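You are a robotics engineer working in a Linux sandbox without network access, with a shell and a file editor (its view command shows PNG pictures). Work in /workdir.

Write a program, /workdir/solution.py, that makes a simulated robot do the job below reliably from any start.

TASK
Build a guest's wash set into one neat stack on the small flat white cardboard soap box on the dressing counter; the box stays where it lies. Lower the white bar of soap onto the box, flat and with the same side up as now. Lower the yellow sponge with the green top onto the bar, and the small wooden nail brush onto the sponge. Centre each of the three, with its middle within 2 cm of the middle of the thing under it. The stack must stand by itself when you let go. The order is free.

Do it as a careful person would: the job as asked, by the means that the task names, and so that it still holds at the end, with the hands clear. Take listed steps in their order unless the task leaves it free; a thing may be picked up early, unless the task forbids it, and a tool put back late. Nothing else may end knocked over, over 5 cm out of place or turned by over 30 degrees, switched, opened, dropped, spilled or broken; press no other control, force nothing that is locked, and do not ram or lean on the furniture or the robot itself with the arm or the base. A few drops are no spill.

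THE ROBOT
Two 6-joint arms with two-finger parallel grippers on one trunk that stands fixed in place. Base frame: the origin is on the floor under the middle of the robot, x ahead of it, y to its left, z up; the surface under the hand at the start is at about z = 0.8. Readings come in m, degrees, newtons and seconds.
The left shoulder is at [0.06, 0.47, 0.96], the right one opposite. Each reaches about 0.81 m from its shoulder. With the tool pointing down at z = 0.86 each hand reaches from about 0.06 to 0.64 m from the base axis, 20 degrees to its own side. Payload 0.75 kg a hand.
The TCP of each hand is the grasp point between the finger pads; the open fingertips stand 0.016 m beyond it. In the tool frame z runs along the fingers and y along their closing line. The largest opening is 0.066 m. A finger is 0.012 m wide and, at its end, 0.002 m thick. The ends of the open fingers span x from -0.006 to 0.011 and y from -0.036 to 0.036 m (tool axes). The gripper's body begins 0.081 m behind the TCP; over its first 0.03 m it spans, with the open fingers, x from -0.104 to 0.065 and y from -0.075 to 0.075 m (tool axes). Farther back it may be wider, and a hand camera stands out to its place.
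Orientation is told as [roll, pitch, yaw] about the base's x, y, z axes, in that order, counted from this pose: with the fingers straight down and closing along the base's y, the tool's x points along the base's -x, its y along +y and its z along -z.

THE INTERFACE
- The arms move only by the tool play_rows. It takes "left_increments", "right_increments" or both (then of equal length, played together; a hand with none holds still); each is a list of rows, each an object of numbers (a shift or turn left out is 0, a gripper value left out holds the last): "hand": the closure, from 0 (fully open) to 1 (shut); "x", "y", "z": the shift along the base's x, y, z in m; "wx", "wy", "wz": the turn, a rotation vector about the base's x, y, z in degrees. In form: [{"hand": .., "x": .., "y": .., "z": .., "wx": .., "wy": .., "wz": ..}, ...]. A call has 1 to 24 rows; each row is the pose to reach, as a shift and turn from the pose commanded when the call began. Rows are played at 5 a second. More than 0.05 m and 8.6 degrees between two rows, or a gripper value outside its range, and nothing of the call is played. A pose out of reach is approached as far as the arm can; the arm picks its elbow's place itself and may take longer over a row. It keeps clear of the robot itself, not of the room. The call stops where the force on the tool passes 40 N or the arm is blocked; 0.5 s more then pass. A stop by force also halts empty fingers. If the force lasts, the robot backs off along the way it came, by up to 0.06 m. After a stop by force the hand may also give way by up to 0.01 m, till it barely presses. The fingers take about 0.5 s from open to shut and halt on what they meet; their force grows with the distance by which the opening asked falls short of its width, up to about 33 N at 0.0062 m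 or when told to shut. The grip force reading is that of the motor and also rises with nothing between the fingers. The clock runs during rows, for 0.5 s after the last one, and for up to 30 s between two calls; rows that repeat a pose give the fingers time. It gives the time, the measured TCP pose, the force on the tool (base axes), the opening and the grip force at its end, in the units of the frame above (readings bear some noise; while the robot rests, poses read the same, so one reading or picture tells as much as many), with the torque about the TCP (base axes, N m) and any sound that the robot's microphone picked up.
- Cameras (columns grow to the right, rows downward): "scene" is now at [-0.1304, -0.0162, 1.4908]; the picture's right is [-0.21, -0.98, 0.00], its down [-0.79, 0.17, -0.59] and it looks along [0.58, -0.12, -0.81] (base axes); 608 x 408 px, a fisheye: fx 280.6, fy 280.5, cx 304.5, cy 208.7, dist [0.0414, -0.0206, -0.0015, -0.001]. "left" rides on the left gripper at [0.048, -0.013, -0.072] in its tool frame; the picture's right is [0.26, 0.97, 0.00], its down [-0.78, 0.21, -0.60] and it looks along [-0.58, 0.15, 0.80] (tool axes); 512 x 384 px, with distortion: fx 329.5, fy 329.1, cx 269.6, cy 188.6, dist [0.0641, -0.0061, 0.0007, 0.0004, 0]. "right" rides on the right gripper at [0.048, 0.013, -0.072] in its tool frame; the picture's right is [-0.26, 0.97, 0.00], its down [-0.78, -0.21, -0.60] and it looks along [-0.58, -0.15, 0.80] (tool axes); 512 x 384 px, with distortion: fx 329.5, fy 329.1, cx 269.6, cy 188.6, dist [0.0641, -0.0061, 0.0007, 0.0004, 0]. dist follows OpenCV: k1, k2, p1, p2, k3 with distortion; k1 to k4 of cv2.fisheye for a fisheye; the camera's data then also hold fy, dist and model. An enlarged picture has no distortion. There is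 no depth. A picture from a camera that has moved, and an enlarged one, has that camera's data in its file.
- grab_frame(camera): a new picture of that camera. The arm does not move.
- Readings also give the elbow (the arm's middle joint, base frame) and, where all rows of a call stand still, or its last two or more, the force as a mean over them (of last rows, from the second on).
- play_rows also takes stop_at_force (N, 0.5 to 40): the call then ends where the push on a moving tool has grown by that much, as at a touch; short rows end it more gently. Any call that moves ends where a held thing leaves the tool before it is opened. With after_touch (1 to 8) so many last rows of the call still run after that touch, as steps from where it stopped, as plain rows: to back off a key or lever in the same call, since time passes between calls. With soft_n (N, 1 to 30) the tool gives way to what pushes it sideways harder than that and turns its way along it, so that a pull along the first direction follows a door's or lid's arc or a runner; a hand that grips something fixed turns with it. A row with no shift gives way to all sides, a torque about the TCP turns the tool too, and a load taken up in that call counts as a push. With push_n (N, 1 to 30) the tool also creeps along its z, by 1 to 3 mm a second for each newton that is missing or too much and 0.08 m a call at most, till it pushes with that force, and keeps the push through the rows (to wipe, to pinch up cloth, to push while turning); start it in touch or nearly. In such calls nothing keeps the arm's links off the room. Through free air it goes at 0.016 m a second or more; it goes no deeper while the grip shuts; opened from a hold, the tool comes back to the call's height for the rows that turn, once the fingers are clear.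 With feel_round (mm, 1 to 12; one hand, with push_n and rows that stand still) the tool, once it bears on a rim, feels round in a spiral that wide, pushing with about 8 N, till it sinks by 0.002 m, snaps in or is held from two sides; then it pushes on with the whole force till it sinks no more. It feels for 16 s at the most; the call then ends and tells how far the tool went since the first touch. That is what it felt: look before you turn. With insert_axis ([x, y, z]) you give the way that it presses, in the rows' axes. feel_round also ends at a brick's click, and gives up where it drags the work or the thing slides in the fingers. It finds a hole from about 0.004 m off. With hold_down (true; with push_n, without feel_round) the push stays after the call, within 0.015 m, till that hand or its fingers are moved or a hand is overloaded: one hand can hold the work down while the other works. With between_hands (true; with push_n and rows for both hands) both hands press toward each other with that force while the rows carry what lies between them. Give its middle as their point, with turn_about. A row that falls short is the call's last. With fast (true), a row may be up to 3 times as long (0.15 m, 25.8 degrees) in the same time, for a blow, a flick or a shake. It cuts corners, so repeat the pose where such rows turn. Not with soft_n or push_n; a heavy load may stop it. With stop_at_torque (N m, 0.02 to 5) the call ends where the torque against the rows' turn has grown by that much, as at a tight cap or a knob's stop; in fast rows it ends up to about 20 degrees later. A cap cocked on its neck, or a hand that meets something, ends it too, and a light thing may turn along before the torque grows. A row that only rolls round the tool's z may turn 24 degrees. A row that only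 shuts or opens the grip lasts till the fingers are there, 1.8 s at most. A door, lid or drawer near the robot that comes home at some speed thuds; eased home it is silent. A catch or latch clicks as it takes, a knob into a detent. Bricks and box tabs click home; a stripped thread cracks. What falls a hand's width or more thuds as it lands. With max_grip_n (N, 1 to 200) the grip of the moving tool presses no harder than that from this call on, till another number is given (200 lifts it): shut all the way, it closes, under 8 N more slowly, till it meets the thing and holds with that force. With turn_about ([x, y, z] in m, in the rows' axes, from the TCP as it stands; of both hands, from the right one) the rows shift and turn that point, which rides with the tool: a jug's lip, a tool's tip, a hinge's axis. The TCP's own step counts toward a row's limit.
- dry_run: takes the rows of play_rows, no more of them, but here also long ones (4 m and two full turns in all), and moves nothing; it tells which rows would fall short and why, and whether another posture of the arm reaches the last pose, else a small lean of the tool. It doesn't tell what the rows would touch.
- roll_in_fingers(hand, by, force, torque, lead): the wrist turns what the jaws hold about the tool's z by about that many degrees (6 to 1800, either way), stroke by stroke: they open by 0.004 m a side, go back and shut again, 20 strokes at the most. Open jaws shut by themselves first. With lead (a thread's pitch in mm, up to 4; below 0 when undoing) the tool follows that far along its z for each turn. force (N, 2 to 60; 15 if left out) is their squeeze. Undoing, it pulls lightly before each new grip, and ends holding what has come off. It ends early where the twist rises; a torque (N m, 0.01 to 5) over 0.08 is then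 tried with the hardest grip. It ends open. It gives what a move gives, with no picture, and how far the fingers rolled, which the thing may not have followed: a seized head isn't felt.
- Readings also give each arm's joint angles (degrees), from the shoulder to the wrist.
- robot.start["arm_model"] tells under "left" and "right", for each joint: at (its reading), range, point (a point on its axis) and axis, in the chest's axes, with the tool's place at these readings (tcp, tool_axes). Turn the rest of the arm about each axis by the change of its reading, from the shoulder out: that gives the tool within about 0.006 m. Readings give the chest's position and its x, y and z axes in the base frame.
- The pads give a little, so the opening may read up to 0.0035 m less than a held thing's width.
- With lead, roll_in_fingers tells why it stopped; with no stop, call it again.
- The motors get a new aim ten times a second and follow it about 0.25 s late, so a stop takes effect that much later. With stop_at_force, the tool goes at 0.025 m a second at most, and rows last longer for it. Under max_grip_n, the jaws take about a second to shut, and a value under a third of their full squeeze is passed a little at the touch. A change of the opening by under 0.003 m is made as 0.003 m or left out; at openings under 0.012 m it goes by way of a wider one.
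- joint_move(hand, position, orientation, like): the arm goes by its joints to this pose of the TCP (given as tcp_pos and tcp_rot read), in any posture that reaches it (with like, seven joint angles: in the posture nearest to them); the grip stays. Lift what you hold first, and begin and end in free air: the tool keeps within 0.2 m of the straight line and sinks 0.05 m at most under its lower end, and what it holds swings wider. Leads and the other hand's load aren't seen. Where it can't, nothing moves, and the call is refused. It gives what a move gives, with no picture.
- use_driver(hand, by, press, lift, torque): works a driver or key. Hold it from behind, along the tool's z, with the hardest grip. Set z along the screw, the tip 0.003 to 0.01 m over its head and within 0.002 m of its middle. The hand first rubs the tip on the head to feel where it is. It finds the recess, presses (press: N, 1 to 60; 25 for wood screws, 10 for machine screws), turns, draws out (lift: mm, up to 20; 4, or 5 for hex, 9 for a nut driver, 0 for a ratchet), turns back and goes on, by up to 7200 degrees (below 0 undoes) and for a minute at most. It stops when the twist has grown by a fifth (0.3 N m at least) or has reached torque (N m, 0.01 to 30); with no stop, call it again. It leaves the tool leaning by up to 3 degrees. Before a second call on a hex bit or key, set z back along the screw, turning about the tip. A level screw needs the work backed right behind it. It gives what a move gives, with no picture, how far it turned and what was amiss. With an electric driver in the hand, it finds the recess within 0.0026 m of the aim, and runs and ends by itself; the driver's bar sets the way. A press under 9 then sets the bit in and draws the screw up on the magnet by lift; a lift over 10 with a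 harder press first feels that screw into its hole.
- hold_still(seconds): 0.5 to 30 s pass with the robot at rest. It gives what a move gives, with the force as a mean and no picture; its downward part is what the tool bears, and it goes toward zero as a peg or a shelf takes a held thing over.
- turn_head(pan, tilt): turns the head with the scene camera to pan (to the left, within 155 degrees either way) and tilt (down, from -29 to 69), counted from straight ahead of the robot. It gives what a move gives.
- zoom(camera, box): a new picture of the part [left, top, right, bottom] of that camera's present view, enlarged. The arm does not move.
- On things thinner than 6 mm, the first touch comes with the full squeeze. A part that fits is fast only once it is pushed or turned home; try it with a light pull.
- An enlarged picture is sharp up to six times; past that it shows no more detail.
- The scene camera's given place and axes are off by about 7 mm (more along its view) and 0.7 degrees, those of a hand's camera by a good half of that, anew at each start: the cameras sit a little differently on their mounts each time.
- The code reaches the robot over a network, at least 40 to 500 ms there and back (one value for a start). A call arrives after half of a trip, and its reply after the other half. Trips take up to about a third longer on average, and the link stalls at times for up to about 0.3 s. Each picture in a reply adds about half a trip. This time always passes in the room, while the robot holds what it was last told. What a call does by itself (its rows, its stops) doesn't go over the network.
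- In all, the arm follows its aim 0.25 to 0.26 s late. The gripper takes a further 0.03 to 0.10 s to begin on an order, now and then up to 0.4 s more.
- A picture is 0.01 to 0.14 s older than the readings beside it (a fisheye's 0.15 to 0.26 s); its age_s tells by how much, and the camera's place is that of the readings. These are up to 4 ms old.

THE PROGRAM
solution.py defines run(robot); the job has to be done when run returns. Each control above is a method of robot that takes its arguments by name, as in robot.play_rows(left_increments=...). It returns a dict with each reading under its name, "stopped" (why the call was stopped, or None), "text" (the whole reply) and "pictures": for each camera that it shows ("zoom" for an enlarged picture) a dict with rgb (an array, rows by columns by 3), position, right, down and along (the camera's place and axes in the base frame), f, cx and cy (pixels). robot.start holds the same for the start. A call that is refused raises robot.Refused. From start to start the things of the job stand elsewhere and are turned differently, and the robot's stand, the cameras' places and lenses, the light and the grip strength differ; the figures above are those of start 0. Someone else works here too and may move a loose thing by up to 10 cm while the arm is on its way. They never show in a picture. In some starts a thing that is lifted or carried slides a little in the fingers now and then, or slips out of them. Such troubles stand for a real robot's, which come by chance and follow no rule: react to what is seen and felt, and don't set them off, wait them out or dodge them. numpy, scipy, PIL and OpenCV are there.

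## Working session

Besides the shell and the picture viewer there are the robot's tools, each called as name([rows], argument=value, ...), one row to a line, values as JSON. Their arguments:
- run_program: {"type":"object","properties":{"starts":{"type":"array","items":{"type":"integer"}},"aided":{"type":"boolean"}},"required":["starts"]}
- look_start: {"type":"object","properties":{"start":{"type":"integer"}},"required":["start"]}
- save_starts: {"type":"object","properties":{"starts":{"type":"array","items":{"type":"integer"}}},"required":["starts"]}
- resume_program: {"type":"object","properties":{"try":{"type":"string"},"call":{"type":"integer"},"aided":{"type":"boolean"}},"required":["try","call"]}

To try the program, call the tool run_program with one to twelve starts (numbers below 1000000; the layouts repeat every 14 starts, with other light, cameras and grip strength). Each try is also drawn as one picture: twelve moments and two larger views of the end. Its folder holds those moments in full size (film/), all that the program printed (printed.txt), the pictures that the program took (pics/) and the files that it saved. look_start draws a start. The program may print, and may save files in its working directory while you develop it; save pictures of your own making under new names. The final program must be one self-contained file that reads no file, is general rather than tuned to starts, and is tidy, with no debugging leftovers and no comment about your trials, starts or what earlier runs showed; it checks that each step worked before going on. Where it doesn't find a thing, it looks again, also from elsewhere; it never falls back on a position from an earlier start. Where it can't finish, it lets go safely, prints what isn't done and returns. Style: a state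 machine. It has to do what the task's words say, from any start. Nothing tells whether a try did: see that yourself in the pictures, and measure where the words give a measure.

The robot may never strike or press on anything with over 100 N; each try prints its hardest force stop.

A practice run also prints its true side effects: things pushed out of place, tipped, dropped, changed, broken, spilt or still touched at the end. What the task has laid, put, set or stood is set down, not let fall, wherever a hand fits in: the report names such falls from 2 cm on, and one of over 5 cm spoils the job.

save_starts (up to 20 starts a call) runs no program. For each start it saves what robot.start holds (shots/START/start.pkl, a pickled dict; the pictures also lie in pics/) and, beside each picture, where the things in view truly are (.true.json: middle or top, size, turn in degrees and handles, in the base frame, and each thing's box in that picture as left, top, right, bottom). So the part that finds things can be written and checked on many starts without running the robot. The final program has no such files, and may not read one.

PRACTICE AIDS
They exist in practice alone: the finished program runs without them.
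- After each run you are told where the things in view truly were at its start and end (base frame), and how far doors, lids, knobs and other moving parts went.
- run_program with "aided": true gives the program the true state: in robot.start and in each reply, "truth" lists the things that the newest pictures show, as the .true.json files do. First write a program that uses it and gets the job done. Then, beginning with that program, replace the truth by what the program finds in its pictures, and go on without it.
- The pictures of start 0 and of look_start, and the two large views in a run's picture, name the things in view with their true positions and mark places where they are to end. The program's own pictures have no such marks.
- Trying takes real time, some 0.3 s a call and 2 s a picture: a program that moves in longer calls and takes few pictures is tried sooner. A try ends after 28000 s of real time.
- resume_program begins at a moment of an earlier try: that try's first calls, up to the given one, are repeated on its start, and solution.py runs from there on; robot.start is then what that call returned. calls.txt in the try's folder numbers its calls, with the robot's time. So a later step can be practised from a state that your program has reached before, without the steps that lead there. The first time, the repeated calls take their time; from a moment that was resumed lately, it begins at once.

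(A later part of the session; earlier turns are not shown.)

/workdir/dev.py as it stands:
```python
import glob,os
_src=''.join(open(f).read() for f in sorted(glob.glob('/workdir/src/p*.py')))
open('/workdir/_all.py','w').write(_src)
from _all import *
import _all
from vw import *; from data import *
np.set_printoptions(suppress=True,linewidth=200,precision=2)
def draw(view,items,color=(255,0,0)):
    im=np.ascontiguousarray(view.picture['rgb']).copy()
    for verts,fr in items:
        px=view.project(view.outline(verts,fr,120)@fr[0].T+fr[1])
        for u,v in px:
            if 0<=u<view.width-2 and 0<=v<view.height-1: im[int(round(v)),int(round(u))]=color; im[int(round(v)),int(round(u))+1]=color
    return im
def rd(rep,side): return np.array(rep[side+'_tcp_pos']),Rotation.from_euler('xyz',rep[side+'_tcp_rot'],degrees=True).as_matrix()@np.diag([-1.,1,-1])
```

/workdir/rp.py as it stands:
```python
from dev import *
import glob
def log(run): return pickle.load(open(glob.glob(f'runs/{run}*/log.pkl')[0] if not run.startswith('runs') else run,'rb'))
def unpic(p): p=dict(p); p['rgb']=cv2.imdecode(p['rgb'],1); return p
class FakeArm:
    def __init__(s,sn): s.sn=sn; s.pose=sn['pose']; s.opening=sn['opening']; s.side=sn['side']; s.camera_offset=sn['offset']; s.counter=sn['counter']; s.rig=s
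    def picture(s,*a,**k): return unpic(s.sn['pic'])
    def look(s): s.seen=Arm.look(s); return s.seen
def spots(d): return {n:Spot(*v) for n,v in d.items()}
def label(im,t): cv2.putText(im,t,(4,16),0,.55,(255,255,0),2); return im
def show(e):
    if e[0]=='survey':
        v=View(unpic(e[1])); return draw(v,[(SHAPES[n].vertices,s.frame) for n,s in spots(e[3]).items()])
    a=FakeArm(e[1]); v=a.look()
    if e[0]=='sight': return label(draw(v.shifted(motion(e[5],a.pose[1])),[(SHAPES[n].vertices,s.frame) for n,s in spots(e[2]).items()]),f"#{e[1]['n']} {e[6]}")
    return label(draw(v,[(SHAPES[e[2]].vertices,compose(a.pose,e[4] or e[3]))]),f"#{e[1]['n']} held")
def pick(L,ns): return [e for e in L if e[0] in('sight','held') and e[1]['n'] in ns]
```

```bash
cd /workdir && ls && cat mk.sh && wc -l src/*.py debug.py rp.py && cat src/p1_base.py src/p2_vision.py
```

```text
_all.py
col.py
data.py
debug.py
dev.py
err.pkl
exp1.py
exp2.py
exp3.py
items.pkl
lib0.py
lib1.py
mk.sh
pics
rp.py
runs
shots
solution.py
src
start0
t_err.py
t_finger.py
t_joint.py
t_plan.py
t_shape.py
t_shape2.py
t_survey.py
v
vw.py
#!/bin/bash
cd /workdir; cat src/p*.py > solution.py; [ "$1" = final ] || cat debug.py >> solution.py; python -c "import solution"
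  122 src/p1_base.py
  167 src/p2_vision.py
  157 src/p3_survey.py
  171 src/p4_plan.py
  240 src/p5_arm.py
  173 src/p6_job.py
   79 debug.py
   17 rp.py
 1126 total
"""Stack a bar of soap, a sponge and a nail brush on a soap box with two arms.

The head camera surveys the counter, a planner picks the next move (straight onto the stack, or by
way of a free spot where one arm cannot reach both ends), and the hand camera steers each grasp
and measures each target. A new survey after every move checks the outcome.
"""
from copy import copy
from dataclasses import dataclass, replace
from enum import Enum, auto
from itertools import product

import cv2
import numpy as np
from scipy.linalg import block_diag
from scipy.ndimage import gaussian_filter1d, map_coordinates, maximum_filter1d, minimum_filter1d
from scipy.spatial.transform import Rotation

COUNTER_Z = 0.8
LAYERS = ("box", "soap", "sponge", "brush")
UP = np.array([0.0, 0.0, 1.0])


# ---------------------------------------------------------------------------------- geometry

def turn(vector):
    """Rotation matrix of a rotation vector in degrees."""
    return cv2.Rodrigues(np.radians(np.asarray(vector, float)))[0]


def turn_vector(matrix):
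    return Rotation.from_matrix(matrix).as_rotvec(degrees=True)


def attitude(yaw, lean=0.0, roll=0.0):
    """The tool's axes; with no angles the fingers point down and close along the base's y."""
    angles = np.stack(np.broadcast_arrays(roll, lean, yaw), axis=-1)
    return Rotation.from_euler("xyz", angles, degrees=True).as_matrix() * [-1, 1, -1]


def angles_of(axes):
    """The yaw, lean and roll of the tool's axes."""
    return Rotation.from_matrix(axes * [-1, 1, -1]).as_euler("xyz", degrees=True)[::-1]


def compose(outer, inner):
    """Chain two frames, each a pair of axes and origin."""
    return outer[0] @ inner[0], outer[0] @ inner[1] + outer[1]


def inverse(frame):
    return frame[0].T, -frame[0].T @ frame[1]


def raised(frame, height):
    return frame[0], frame[1] + UP * height


def wrap(angle, period=360.0):
    return (angle + period / 2) % period - period / 2


def ramp(value, low, high):
    """0 at low, 1 at high, straight between."""
    return np.clip((value - low) / (high - low), 0.0, 1.0)


def rounded_solid(length, width, corner, profile):
    """Vertices of a convex solid: rounded rectangles at the (height, inset) pairs of profile."""
    vertices = []
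    for (height, inset), quarter, step in product(profile, range(4), range(7)):
        radius = max(corner - inset, 0.0)
        angle, diagonal = np.radians(90 * quarter + 15 * step), np.radians(90 * quarter + 45)
        vertices.append([
            np.sign(np.cos(diagonal)) * (length / 2 - inset - radius) + radius * np.cos(angle),
            np.sign(np.sin(diagonal)) * (width / 2 - inset - radius) + radius * np.sin(angle),
            height])
    return np.array(vertices)


@dataclass(frozen=True)
class Shape:
    """A thing's size and outline; its frame lies in the middle of its underside, x lengthwise."""
    size: tuple
    colour: str
    vertices: np.ndarray


SHAPES = {
    "box": Shape((0.092, 0.062, 0.034), "carton", rounded_solid(
        0.092, 0.061, 0.007, [(0.0, 0.0025), (0.004, 0.0), (0.031, 0.0), (0.034, 0.0025)])),
    "soap": Shape((0.087, 0.057, 0.030), "white", rounded_solid(
        0.088, 0.0565, 0.024, [(0.015 + 0.015 * np.sin(a), 0.011 * (1 - np.cos(a)))
                               for a in np.radians(np.arange(-90, 91, 15))])),
    "sponge": Shape((0.096, 0.066, 0.032), "sponge", rounded_solid(
        0.096, 0.0655, 0.0075, [(0.0, 0.0015), (0.003, 0.0), (0.029, 0.0), (0.032, 0.0015)])),
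    "brush": Shape((0.095, 0.036, 0.034), "wood", rounded_solid(
        0.095, 0.036, 0.012, [(0.010, 0.0025), (0.014, 0.0), (0.030, 0.0), (0.034, 0.0025)])),
}


@dataclass(frozen=True)
class Spot:
    """Where a thing lies flat: the middle of its underside and its heading in degrees."""
    x: float
    y: float
    z: float
    yaw: float

    @property
    def point(self):
        return np.array([self.x, self.y, self.z])

    @property
    def frame(self):
        return turn(UP * self.yaw), self.point

    def moved(self, dx, dy, dyaw=0.0):
        return Spot(self.x + dx, self.y + dy, self.z, self.yaw + dyaw)

    def distance(self, other):
        return float(np.hypot(self.x - other.x, self.y - other.y))


# ------------------------------------------------------------------------------------ vision

class View:
    """A picture with its camera, and maps of how well each pixel fits each thing's colour."""

    def __init__(self, picture, offset=0.0, counter=None):
        self.picture = picture
        self.position = np.asarray(picture["position"], float) + offset
        self.axes = np.array([picture[axis] for axis in ("right", "down", "along")], float)
        self.rgb = cv2.GaussianBlur(picture["rgb"].astype(np.float32), (0, 0), 0.9)
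        self.height, self.width = self.rgb.shape[:2]
        self.hidden = np.zeros((self.height, self.width), np.uint8)
        self._classify(counter)

    def _classify(self, counter):
        """Colours count relative to the counter's, which takes out the light's cast."""
        log = np.log(self.rgb + 4)
        tones = np.dstack([log[..., 0] - log[..., 1], log[..., 2] - log[..., 1], log.mean(2)])
        samples = tones[::4, ::4].reshape(-1, 3)
        samples = samples[samples[:, 2] > np.percentile(samples[:, 2], 90) - 0.8]
        share = 30 if counter is None else 5
        counter = np.median(samples, axis=0) if counter is None else counter
        for _ in range(3):
            near = np.linalg.norm(samples[:, :2] - counter[:2], axis=1)
            counter = np.median(samples[near <= max(0.05, np.percentile(near, share))], axis=0)
        self.counter = counter
        red, blue, light = np.moveaxis(tones - counter, 2, 0)
        lit = ramp(light, -1.0, -0.7)
        white = ramp(blue - red, 0.04, 0.12) * ramp(red, -0.2, -0.14) * ramp(blue, 0.34, 0.26) * lit
        green = ramp(red, -0.2, -0.4) * ramp(blue, 0.0, -0.1)
        yellow = ramp(blue + red, -0.2, -0.4) * ramp(blue, -0.25, -0.4)
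        wood = ramp(red - blue, 0.13, 0.27) * ramp(red, 0.03, 0.09) * ramp(red, 0.45, 0.35) * lit
        self.tones = red, blue, light
        self.maps = {
            "white": white,
            "sponge": np.maximum(green, yellow),
            "wood": wood * (1 - yellow),
            "dark": ramp(light, -0.8, -1.2) * (1 - green),
            "counter": ramp(np.hypot(red, blue), 0.1, 0.06) * ramp(light, -0.7, -0.5)}
        pixels_per_m = self.picture["f"] * abs(self.axes[2, 2]) / (self.position[2] - COUNTER_Z)
        lettering = cv2.getStructuringElement(cv2.MORPH_ELLIPSE, (int(0.005 * pixels_per_m) * 2 + 1,) * 2)
        self.maps["carton"] = cv2.morphologyEx(white, cv2.MORPH_CLOSE, lettering)
        ink = ramp(cv2.morphologyEx(light, cv2.MORPH_BLACKHAT, lettering), 0.1, 0.25)
        self.maps["print"] = cv2.dilate(ink, lettering)

    def shifted(self, motion):
        """The same picture with its camera moved by a frame."""
        twin = copy(self)
        twin.position, twin.axes = motion[0] @ self.position + motion[1], self.axes @ motion[0].T
        return twin

    def project(self, points):
        local = (points - self.position) @ self.axes.T
        flat = local[..., :2] / np.maximum(local[..., 2:], 0.005)
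        radius = np.maximum(np.linalg.norm(flat, axis=-1, keepdims=True), 1e-9)
        picture = self.picture
        if picture.get("model") == "fisheye":
            angle = np.arctan(radius)
            flat = flat * angle * np.polyval([*picture["dist"][::-1], 1], angle ** 2) / radius
        elif picture.get("model") == "radial":
            k1, k2 = picture["dist"][:2]
            flat = flat * np.polyval([k2, k1, 1], np.minimum(radius, 1.5) ** 2)
        return flat * [picture["f"], picture.get("fy", picture["f"])] + [picture["cx"], picture["cy"]]

    def outline(self, vertices, frame, count=90):
        """Points of a convex solid, in its own frame, evenly spread along its outline."""
        pixels = self.project(vertices @ frame[0].T + frame[1])
        loop = cv2.convexHull(pixels.astype(np.float32), returnPoints=False).ravel()
        loop = np.append(loop, loop[0])
        arc = np.append(0, np.cumsum(np.linalg.norm(np.diff(vertices[loop], axis=0), axis=1)))
        steps = (np.arange(count) + 0.5) * arc[-1] / count
        return np.column_stack([np.interp(steps, arc, vertices[loop, axis]) for axis in range(3)])

    def silhouette(self, vertices, frame):
        mask = np.zeros((self.height, self.width), np.uint8)
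        hull = cv2.convexHull(self.project(vertices @ frame[0].T + frame[1]).astype(np.float32))
        return cv2.fillConvexPoly(mask, np.int32(hull * 8), 1, shift=3)

    def sample(self, image, pixels, outside=0.0):
        return map_coordinates(image, [pixels[..., 1], pixels[..., 0]], output=np.float32, order=1, cval=outside)


def find_edges(view, colour, pixels, blocked, span):
    """Seek along an outline's normals for a sharp edge with the colour inside and not outside.

    Gives the normals, the distance to the edge along each, its strength, and which were in sight.
    """
    tangents = np.roll(pixels, -1, axis=0) - np.roll(pixels, 1, axis=0)
    normals = tangents[:, ::-1] * [1, -1] / (np.linalg.norm(tangents, axis=1, keepdims=True) + 1e-9)
    normals *= np.sign(np.sum(normals * (pixels - pixels.mean(axis=0))))
    rim = int(np.clip(np.median(np.linalg.norm(np.diff(pixels, axis=0), axis=1)) * 1.5, 3, 14))
    steps = np.arange(-span - rim - 2, span + 6.01, 0.5)
    lines = pixels[:, None] + steps[:, None] * normals[:, None]
    clear = view.sample(blocked, lines, outside=1.0) < 0.01
    usable = minimum_filter1d(clear, 13, axis=1) & (np.abs(steps) <= span)
    share = gaussian_filter1d(view.sample(view.maps[colour], lines), 2, axis=1)
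    inside = maximum_filter1d(share, 2 * rim + 1, axis=1, origin=rim)
    gate = np.maximum(inside - np.roll(share, -6, axis=1), 0) * usable
    colours = np.stack([view.sample(view.rgb[..., channel], lines) for channel in range(3)])
    contrast = np.linalg.norm(gaussian_filter1d(np.log(colours + 30), 1.5, axis=2, order=1), axis=0)
    merit = gate * np.sqrt(contrast) * (1 - 0.4 * (steps / span) ** 2)
    best = np.argmax(merit, axis=1)
    strength = (gate * ramp(contrast, 0.003, 0.012))[np.arange(len(pixels)), best]
    peak = (contrast * (np.abs(steps - steps[best][:, None]) <= 2)) ** 4 + 1e-20
    return normals, peak @ steps / peak.sum(axis=1), strength, usable[:, np.argmin(np.abs(steps))]


def fit(view, shapes, frames_of, mean, information, spans, start=None, beside=None):
    """Move solids until their outlines lie on the picture's edges.

    frames_of turns the parameters into a frame for each solid; mean and information are the prior.
    beside holds further (shape, frame) pairs that only hide edges. Gives the parameters, their
    information matrix and, for each solid, the shares of its outline in sight and confirmed.
    """
    values = np.array(mean if start is None else start, float)
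    probes = np.diag(0.02 / np.sqrt(np.diag(information)))
    for span in spans:
        frames = frames_of(values)
        probed = [frames_of(values + probe) for probe in probes]
        solids = [(shapes[name], frames[name]) for name in frames] + list(beside or ())
        masks = [view.silhouette(shape.vertices, frame) for shape, frame in solids]
        rows, misses, weights, support = [], [], [], {}
        for name, (shape, frame) in zip(frames, solids):
            blocked = view.hidden.copy()
            for (other, other_frame), mask in zip(solids, masks):
                if other is not shape and conceals(view, other, other_frame, shape, frame):
                    blocked |= mask
            points = view.outline(shape.vertices, frame)
            pixels = view.project(points @ frame[0].T + frame[1])
            normals, miss, strength, in_sight = find_edges(view, shape.colour, pixels, blocked, span)
            shifts = [view.project(points @ p[name][0].T + p[name][1]) - pixels for p in probed]
            rows.append(np.einsum("knc,nc->nk", shifts, normals) / np.diag(probes))
            misses.append(miss)
            weights.append(ramp(strength, 0.15, 0.5))
            on_edge = in_sight & (strength > 0.2) & (np.abs(miss) < 2.5)
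            support[name] = Support(in_sight.mean(), on_edge.sum() / max(in_sight.sum(), 1))
        rows, misses, weights = np.vstack(rows), np.concatenate(misses), np.concatenate(weights)
        change, scale = np.zeros(len(values)), max(0.8, span / 4)
        for softness in (4, 2, 1, 1):
            trust = weights / (1 + ((misses - rows @ change) / (softness * scale)) ** 2) / (3 * scale) ** 2
            posterior = information + rows.T @ (rows * trust[:, None])
            change = np.linalg.solve(posterior, rows.T @ (trust * misses) + information @ (mean - values))
        values = values + change
    return values, posterior, support


@dataclass(frozen=True)
class Support:
    in_sight: float
    confirmed: float


def confirmed(support):
    """The share of all outlines in sight that lies on edges; little in sight counts for less."""
    return sum(share.in_sight * share.confirmed for share in support.values()) / max(
        sum(share.in_sight for share in support.values()), 0.35)


def conceals(view, shape, frame, other, other_frame):
    """Whether a solid hides another's outline, by being in front of it or of like colour."""
    if {shape.colour, other.colour} <= {"white", "carton"}:
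        return True
    if abs(frame[1][2] - other_frame[1][2]) > 0.02:
        return frame[1][2] > other_frame[1][2]
    return np.linalg.norm(frame[1] - view.position) < np.linalg.norm(other_frame[1] - view.position)
```

```bash
cd /workdir && cat src/p3_survey.py src/p4_plan.py
```

```text
# ------------------------------------------------------------------------------------ survey

CELL = 0.0025
GRID_X = np.arange(0.2, 0.7, CELL)
GRID_Y = np.arange(-0.4, 0.5, CELL)


def from_above(view, image, z):
    """An image of a view, laid out on the level plane at z: rows along x, columns along y."""
    plane = np.stack(np.broadcast_arrays(GRID_X[:, None], GRID_Y[None, :], z), axis=-1)
    return view.sample(image, view.project(plane))


def regions(view, things):
    """The pixels in which each thing should show, given those in front of it."""
    order = sorted(things, key=lambda name: (round(things[name].z, 2), -things[name].x))
    labels = np.full((view.height, view.width), -1)
    for index, name in enumerate(order):
        labels[view.silhouette(SHAPES[name].vertices, things[name].frame) > 0] = index
    return {name: (labels == index) & (view.hidden == 0) for index, name in enumerate(order)}


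def colour_match(view, name, region):
    """How well a region has a thing's colour, from 0 to 1; lettering speaks against the soap."""
    if not region.any():
        return 0.0
    match = view.maps[SHAPES[name].colour][region].mean()
    return float(match - (inked(view, region) if name == "soap" else 0.0))


def inked(view, region):
    core = cv2.erode(region.astype(np.uint8), np.ones((int(np.sqrt(region.sum()) / 3) + 1,) * 2)) > 0
    return float(view.maps["print"][core].mean()) if core.any() else 0.0


def carried(group, origin, target):
    """A group of things after the rigid move that takes the spot origin to target."""
    rotation = turn(UP * (target.yaw - origin.yaw))
    return {name: Spot(*(rotation @ (spot.point - origin.point) + target.point), spot.yaw + target.yaw - origin.yaw)
            for name, spot in group.items()}


def candidates(view, group, count=3):
    """The likeliest places of a pile of things, by matching its outline all over the counter."""
    base = next(iter(group.values()))
    level = (base.z + max(spot.z + SHAPES[name].size[2] for name, spot in group.items())) / 2
    ray = base.point - view.position
    maps = {name: from_above(view, view.maps[SHAPES[name].colour] * (1 - view.hidden), level) for name in group}
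    yaws = np.arange(0, 180 if len(group) == 1 else 360, 15) + base.yaw
    scores = []
    for yaw in yaws:
        labels = np.zeros((97, 97), np.uint8)
        for index, (name, spot) in enumerate(carried(group, base, Spot(0, 0, base.z, yaw)).items(), 1):
            points = SHAPES[name].vertices @ spot.frame[0].T + spot.point
            flat = (points + np.outer(level - points[:, 2], ray / ray[2]))[:, 1::-1] / CELL + 48
            cv2.fillConvexPoly(labels, np.int32(cv2.convexHull(flat.astype(np.float32)) * 8), index, shift=3)
        score = 0
        for index, name in enumerate(group, 1):
            inside = np.float32(labels == index)
            ring = cv2.dilate(inside, np.ones((7, 7))) * (labels == 0)
            score = score + cv2.filter2D(maps[name], -1, inside - 2 * ring, borderType=cv2.BORDER_CONSTANT)
        scores.append(score / np.count_nonzero(labels))
    best, turned = np.max(scores, axis=0), np.argmax(scores, axis=0)
    for _ in range(count):
        row, column = np.unravel_index(np.argmax(best), best.shape)
        if best[row, column] < 0.25:
            return
        yield carried(group, base, Spot(GRID_X[row], GRID_Y[column], base.z, yaws[turned[row, column]]))
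        cv2.circle(best, (int(column), int(row)), 16, 0, -1)


def refine(view, group, spans):
    """Fit a pile of things to a view, first as one body, then each by itself."""
    base = next(iter(group.values()))

    def together(values):
        return carried(group, base, base.moved(*values))

    def singly(values):
        return {name: spot.moved(*change) for (name, spot), change in zip(group.items(), values.reshape(-1, 3))}

    for spots_of, sigmas in ((together, [0.01, 0.01, 10]), (singly, [0.003, 0.003, 3] * len(group))):
        values, _, support = fit(view, SHAPES, lambda v: {name: spot.frame for name, spot in spots_of(v).items()},
                                 np.zeros(len(sigmas)), np.diag(np.power(sigmas, -2.0)), spans)
        group = spots_of(values)
    return group, support


def likeness(view, group, support):
    """How sure it is, from 0 to 1, that a fitted pile is what the picture shows."""
    shown, top = regions(view, group), list(group)[-1]
    areas = [shown[name].sum() + 1 for name in group]
    match = np.average([colour_match(view, name, shown[name]) for name in group], weights=areas)
    blank = 1 - ramp(inked(view, shown[top]), 0.1, 0.4) if top == "box" else 0.0
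    return (min(match, colour_match(view, top, shown[top])) + confirmed(support) - blank) / 2


def locate(view, group):
    """Find a pile of things (bottom first) on the counter; None where nothing fits."""
    best, best_likeness = None, 0.65
    for guess in candidates(view, group):
        found, support = refine(view, guess, (8, 5, 3, 3))
        if likeness(view, found, support) > best_likeness:
            best, best_likeness = found, likeness(view, found, support)
    return best


def rests_on(spot, name, below):
    """Whether a spot's middle is over the top of the named thing at the spot below."""
    local = (spot.point - below.point) @ below.frame[0]
    return bool(np.all(np.abs(local[:2]) < np.array(SHAPES[name].size[:2]) / 2))


def interpret(view, pile):
    """Where the four things are, given that the stack may be the expected pile or a lower part of it."""
    hidden, best, best_area = view.hidden, {}, 0.0
    for height in range(len(pile), 0, -1):
        view.hidden = hidden
        things = locate(view, {name: pile[name] for name in LAYERS[:height]})
        if things is None or not all(rests_on(things[upper], lower, things[lower])
                                     for lower, upper in zip(LAYERS, LAYERS[1:height])):
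            continue
        for name in LAYERS[height:]:
            view.hidden = view.hidden | np.any(list(regions(view, things).values()), axis=0)
            loose = locate(view, {name: Spot(0.42, 0.0, COUNTER_Z, 0.0)})
            if loose and not rests_on(loose[name], "box", things["box"]):
                things.update(loose)
        view.hidden = hidden
        area = sum(region.sum() * (2 * colour_match(view, name, region) - 1)
                   for name, region in regions(view, things).items())
        if (len(things), area) > (len(best), best_area):
            best, best_area = things, area
    view.hidden = hidden
    return best


def distance_to(cells):
    return cv2.distanceTransform(np.uint8(~cells), cv2.DIST_L2, 5) * CELL


def clutter_and_edge(view, things):
    """For each cell of the grid, the distance to other belongings and to the counter's front edge."""
    covered = np.any(list(regions(view, things).values()), axis=0)
    covered = cv2.dilate(from_above(view, np.float32(covered), COUNTER_Z), np.ones((13, 13))) > 0
    bare = from_above(view, view.maps["counter"] * (view.maps["print"] < 0.9), COUNTER_Z) > 0.5
    edge = GRID_X[front_edge(from_above(view, view.tones[2], COUNTER_Z), things)]
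    inland = np.broadcast_to(GRID_X[:, None] - edge, bare.shape)
    return distance_to(~bare & ~covered & (inland > 0.02)), inland


def front_edge(light, things):
    """The grid row of the counter's front edge: the farthest long line before the nearest thing."""
    steps = np.abs(gaussian_filter1d(light, 1, axis=0, order=1))
    lines = np.median(maximum_filter1d(steps, 5, axis=0)[:, np.abs(GRID_Y) < 0.25], axis=1)
    lines[GRID_X > min(spot.x for spot in things.values())] = 0
    return int(np.flatnonzero(lines >= min(0.02, lines.max()))[-1])


# ---------------------------------------------------------------------------------- planning

SHOULDERS = {"left": np.array([0.06, 0.47, 0.96]), "right": np.array([0.06, -0.47, 0.96])}
ARM_LENGTH = 0.606
WRIST_LENGTH = 0.2
FINGERTIP = 0.016
FULL_OPENING = 0.066
CLUTTER_TOP = COUNTER_Z + 0.06
LEANS = (0, 10, 20, 28, 35)
HOVER = 0.085
MOVE_COST = 3.0


@dataclass(frozen=True)
class Grip:
    """How a thing is taken: the opening beforehand, the fingertips' height on it, and the force."""
    opening: float
    tips: float
    force: float


GRIPS = {"soap": Grip(0.066, 0.007, 200), "sponge": Grip(0.066, 0.008, 6), "brush": Grip(0.056, 0.012, 200)}


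def grasp_pose(name, spot, lean):
    """The tool's pose for taking a thing across its width, with the hand headed as the spot is."""
    return attitude(spot.yaw, lean), spot.point + UP * grasp_height(name, lean)


def grasp_height(name, lean):
    return GRIPS[name].tips + FINGERTIP * np.cos(np.radians(lean))


def finger(sign, opening, length):
    """Vertices of the outer part of a finger, in the tool's frame."""
    return np.array([[x, sign * (opening / 2 + y), FINGERTIP - back] for back in (0.0, length)
                     for x in (-0.0014 - 0.33 * back, 0.0085 + 0.22 * back)
                     for y in (0.078 * back, 0.002 + 0.38 * back)])


def hand_points(opening):
    """Points on the outside of the fingers and the gripper's body, in the tool's frame."""
    fingers = [finger(sign, opening, length)[[5, 7]] for sign in (1, -1) for length in np.arange(0, 0.08, 0.014)]
    body = [*product((-0.035, 0.035), np.linspace(-0.075, 0.075, 7), [-0.075]),
            *product([0.067], (-0.025, 0.0, 0.025), [-0.068]),
            *product((-0.07, -0.104), (-0.04, 0.0, 0.04), (-0.1, -0.14))]
    return np.vstack([*fingers, body])


def posture(side, axes, point):
    """The shoulder's distance to the wrist, the wrist's heading from it, and its bend and twist."""
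    offset = point - WRIST_LENGTH * axes[..., 2] - SHOULDERS[side]
    stretch = np.linalg.norm(offset, axis=-1)
    heading = np.arctan2(offset[..., 1], offset[..., 0])
    pitch = np.arcsin(offset[..., 2] / stretch) - np.arccos(np.minimum(stretch / ARM_LENGTH, 1))
    forearm = np.stack([np.cos(heading) * np.cos(pitch), np.sin(heading) * np.cos(pitch), np.sin(pitch)], axis=-1)
    x, y, z = np.einsum("...i,...ij->j...", forearm, axes)
    return stretch, np.degrees(heading), np.degrees(np.arccos(z)), np.degrees(np.arctan2(y, -x))


def look_up(grid, points):
    rows = np.clip(np.rint((points[..., 0] - GRID_X[0]) / CELL).astype(int), 0, len(GRID_X) - 1)
    columns = np.clip(np.rint((points[..., 1] - GRID_Y[0]) / CELL).astype(int), 0, len(GRID_Y) - 1)
    return grid[rows, columns]


@dataclass(frozen=True)
class Obstacle:
    """Something upright: each grid cell's distance to its footprint, and its top."""
    distance: np.ndarray
    top: float

    @classmethod
    def of(cls, name, spot):
        cells = np.stack(np.broadcast_arrays(GRID_X[:, None] - spot.x, GRID_Y[None, :] - spot.y), axis=-1)
        outside = np.abs(cells @ spot.frame[0][:2, :2]) - np.array(SHAPES[name].size[:2]) / 2
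        return cls(np.linalg.norm(np.maximum(outside, 0), axis=-1), spot.z + SHAPES[name].size[2])

    def clearance(self, points):
        return np.hypot(look_up(self.distance, points), np.maximum(points[..., 2] - self.top, 0)).min(axis=-1)


@dataclass(frozen=True)
class Move:
    """One arm takes a thing from one spot to another; the spots' headings are those of the hand."""
    name: str
    side: str
    lean: float
    source: Spot
    target: Spot


class Planner:
    """Rates ways of moving the things by the strain on the arms and the room around the hands."""

    def __init__(self, clutter, inland):
        self.clutter, self.inland = Obstacle(clutter, CLUTTER_TOP), inland
        self.holds = list(product(SHOULDERS, LEANS))

    def hold_costs(self, name, spots, obstacles):
        """The cost of each way of holding a thing (rows) at each of the spots (columns)."""
        yaws = np.array([spot.yaw for spot in spots])
        points = np.array([spot.point for spot in spots])
        costs = {}
        for lean in LEANS:
            axes, tcp = attitude(yaws, lean), points + UP * grasp_height(name, lean)
            hand = np.einsum("nij,kj->nki", axes, hand_points(GRIPS[name].opening)) + tcp[:, None]
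            room = np.min([obstacle.clearance(hand) for obstacle in obstacles], axis=0)
            crowding = 2 * ramp(room, 0.03, 0.01) ** 2 + 20 * ramp(room, 0.01, 0.0) ** 2
            crowding += ramp(self.clutter.clearance(hand), 0.015, 0.0)
            for side in SHOULDERS:
                stretch, _, bend, twist = posture(side, axes, tcp + UP * HOVER)
                strain = (ramp(stretch, 0.555, 0.585) ** 2 + 60 * ramp(stretch, 0.585, 0.615) ** 2
                          + 60 * ramp(np.abs(twist), 150, 185) ** 2 + 60 * ramp(bend, 112, 135) ** 2)
                costs[side, lean] = crowding + strain + 0.5 * ((lean - 20) / 20) ** 2
        return np.array([costs[hold] for hold in self.holds])

    def free_spots(self, name, obstacles):
        """Spots on the bare counter where a thing could be set down, each with its cost."""
        spots = [Spot(x, y, COUNTER_Z, yaw) for x in GRID_X[32:140:6] for y in GRID_Y[60:300:6]
                 if min(look_up(grid, np.array([x, y])) for grid in
                        (self.inland, self.clutter.distance, *(other.distance for other in obstacles))) > 0.03
                 for yaw in range(0, 180, 15)]
        length, width, _ = SHAPES[name].size
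        rim = np.array(list(product(np.linspace(-length, length, 5) / 2, (-width / 2, 0, width / 2), [0.0])))
        rims = np.array([rim @ spot.frame[0].T + spot.point for spot in spots]).reshape(-1, len(rim), 3)
        room = np.min([other.clearance(rims) for other in (self.clutter, *obstacles)], axis=0)
        room = np.minimum(room, look_up(self.inland, rims).min(axis=1))
        costs = 2 * ramp(room, 0.045, 0.015) ** 2 + 10 * ramp(room, 0.018, 0.008)
        return [spot for spot, space in zip(spots, room) if space > 0.008], costs[room > 0.008]

    def best_holds(self, name, spots, obstacles):
        """For each hold and spot, the cost of the better way round, and whether that is the flipped one."""
        both = [self.hold_costs(name, [spot.moved(0, 0, flip) for spot in spots], obstacles) for flip in (0, 180)]
        return np.min(both, axis=0), 180 * np.argmin(both, axis=0)

    def ways(self, name, things, pile):
        """The cheapest way onto the pile directly and by way of free spots, each as (cost, first move)."""
        source = things[name]
        loose = [Obstacle.of(other, spot) for other, spot in things.items() if other != name and other not in pile]
        obstacles = loose + [Obstacle.of(other, spot) for other, spot in pile.items()]
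        skews = np.arange(-90, 90, 10)
        goals = [next_spot(pile).moved(0, 0, skew) for skew in skews]
        take, take_flip = self.best_holds(name, [source], obstacles)
        put, put_flip = self.best_holds(name, goals, obstacles)
        put = put + np.sqrt(np.abs(skews)) * 1.5
        spots, spot_costs = self.free_spots(name, obstacles)
        rest, rest_flip = self.best_holds(name, spots, obstacles)
        onward = spot_costs + MOVE_COST + (rest + put.min(axis=1, keepdims=True)).min(axis=0)
        onward = np.minimum(onward, spot_costs + MOVE_COST + (rest + (rest + onward).min(axis=1, keepdims=True)).min(axis=0))
        for ends, costs, flips in ((goals, take + put, put_flip), (spots, take + rest + onward, rest_flip)):
            hold, end = np.unravel_index(np.argmin(costs), costs.shape)
            yield MOVE_COST + costs[hold, end], Move(
                name, *self.holds[hold], source.moved(0, 0, take_flip[hold, 0]), ends[end].moved(0, 0, flips[hold, end]))

    def next_move(self, things, pile):
        return min(self.ways(LAYERS[len(pile)], things, pile), key=lambda way: way[0])


def next_spot(pile):
    """Where the next thing belongs on a pile: over the top one's middle, in line with it.

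    The sponge rocks on the soap's domed top, so the brush goes over the soap's ridge to balance it.
    """
    name, spot = list(pile.items())[-1]
    if name == "sponge":
        across = pile["soap"].frame[0][:, 1]
        spot = spot.moved(*across[:2] * np.clip((pile["soap"].point - spot.point) @ across, -0.008, 0.008))
    return replace(spot, z=spot.z + SHAPES[name].size[2])
```

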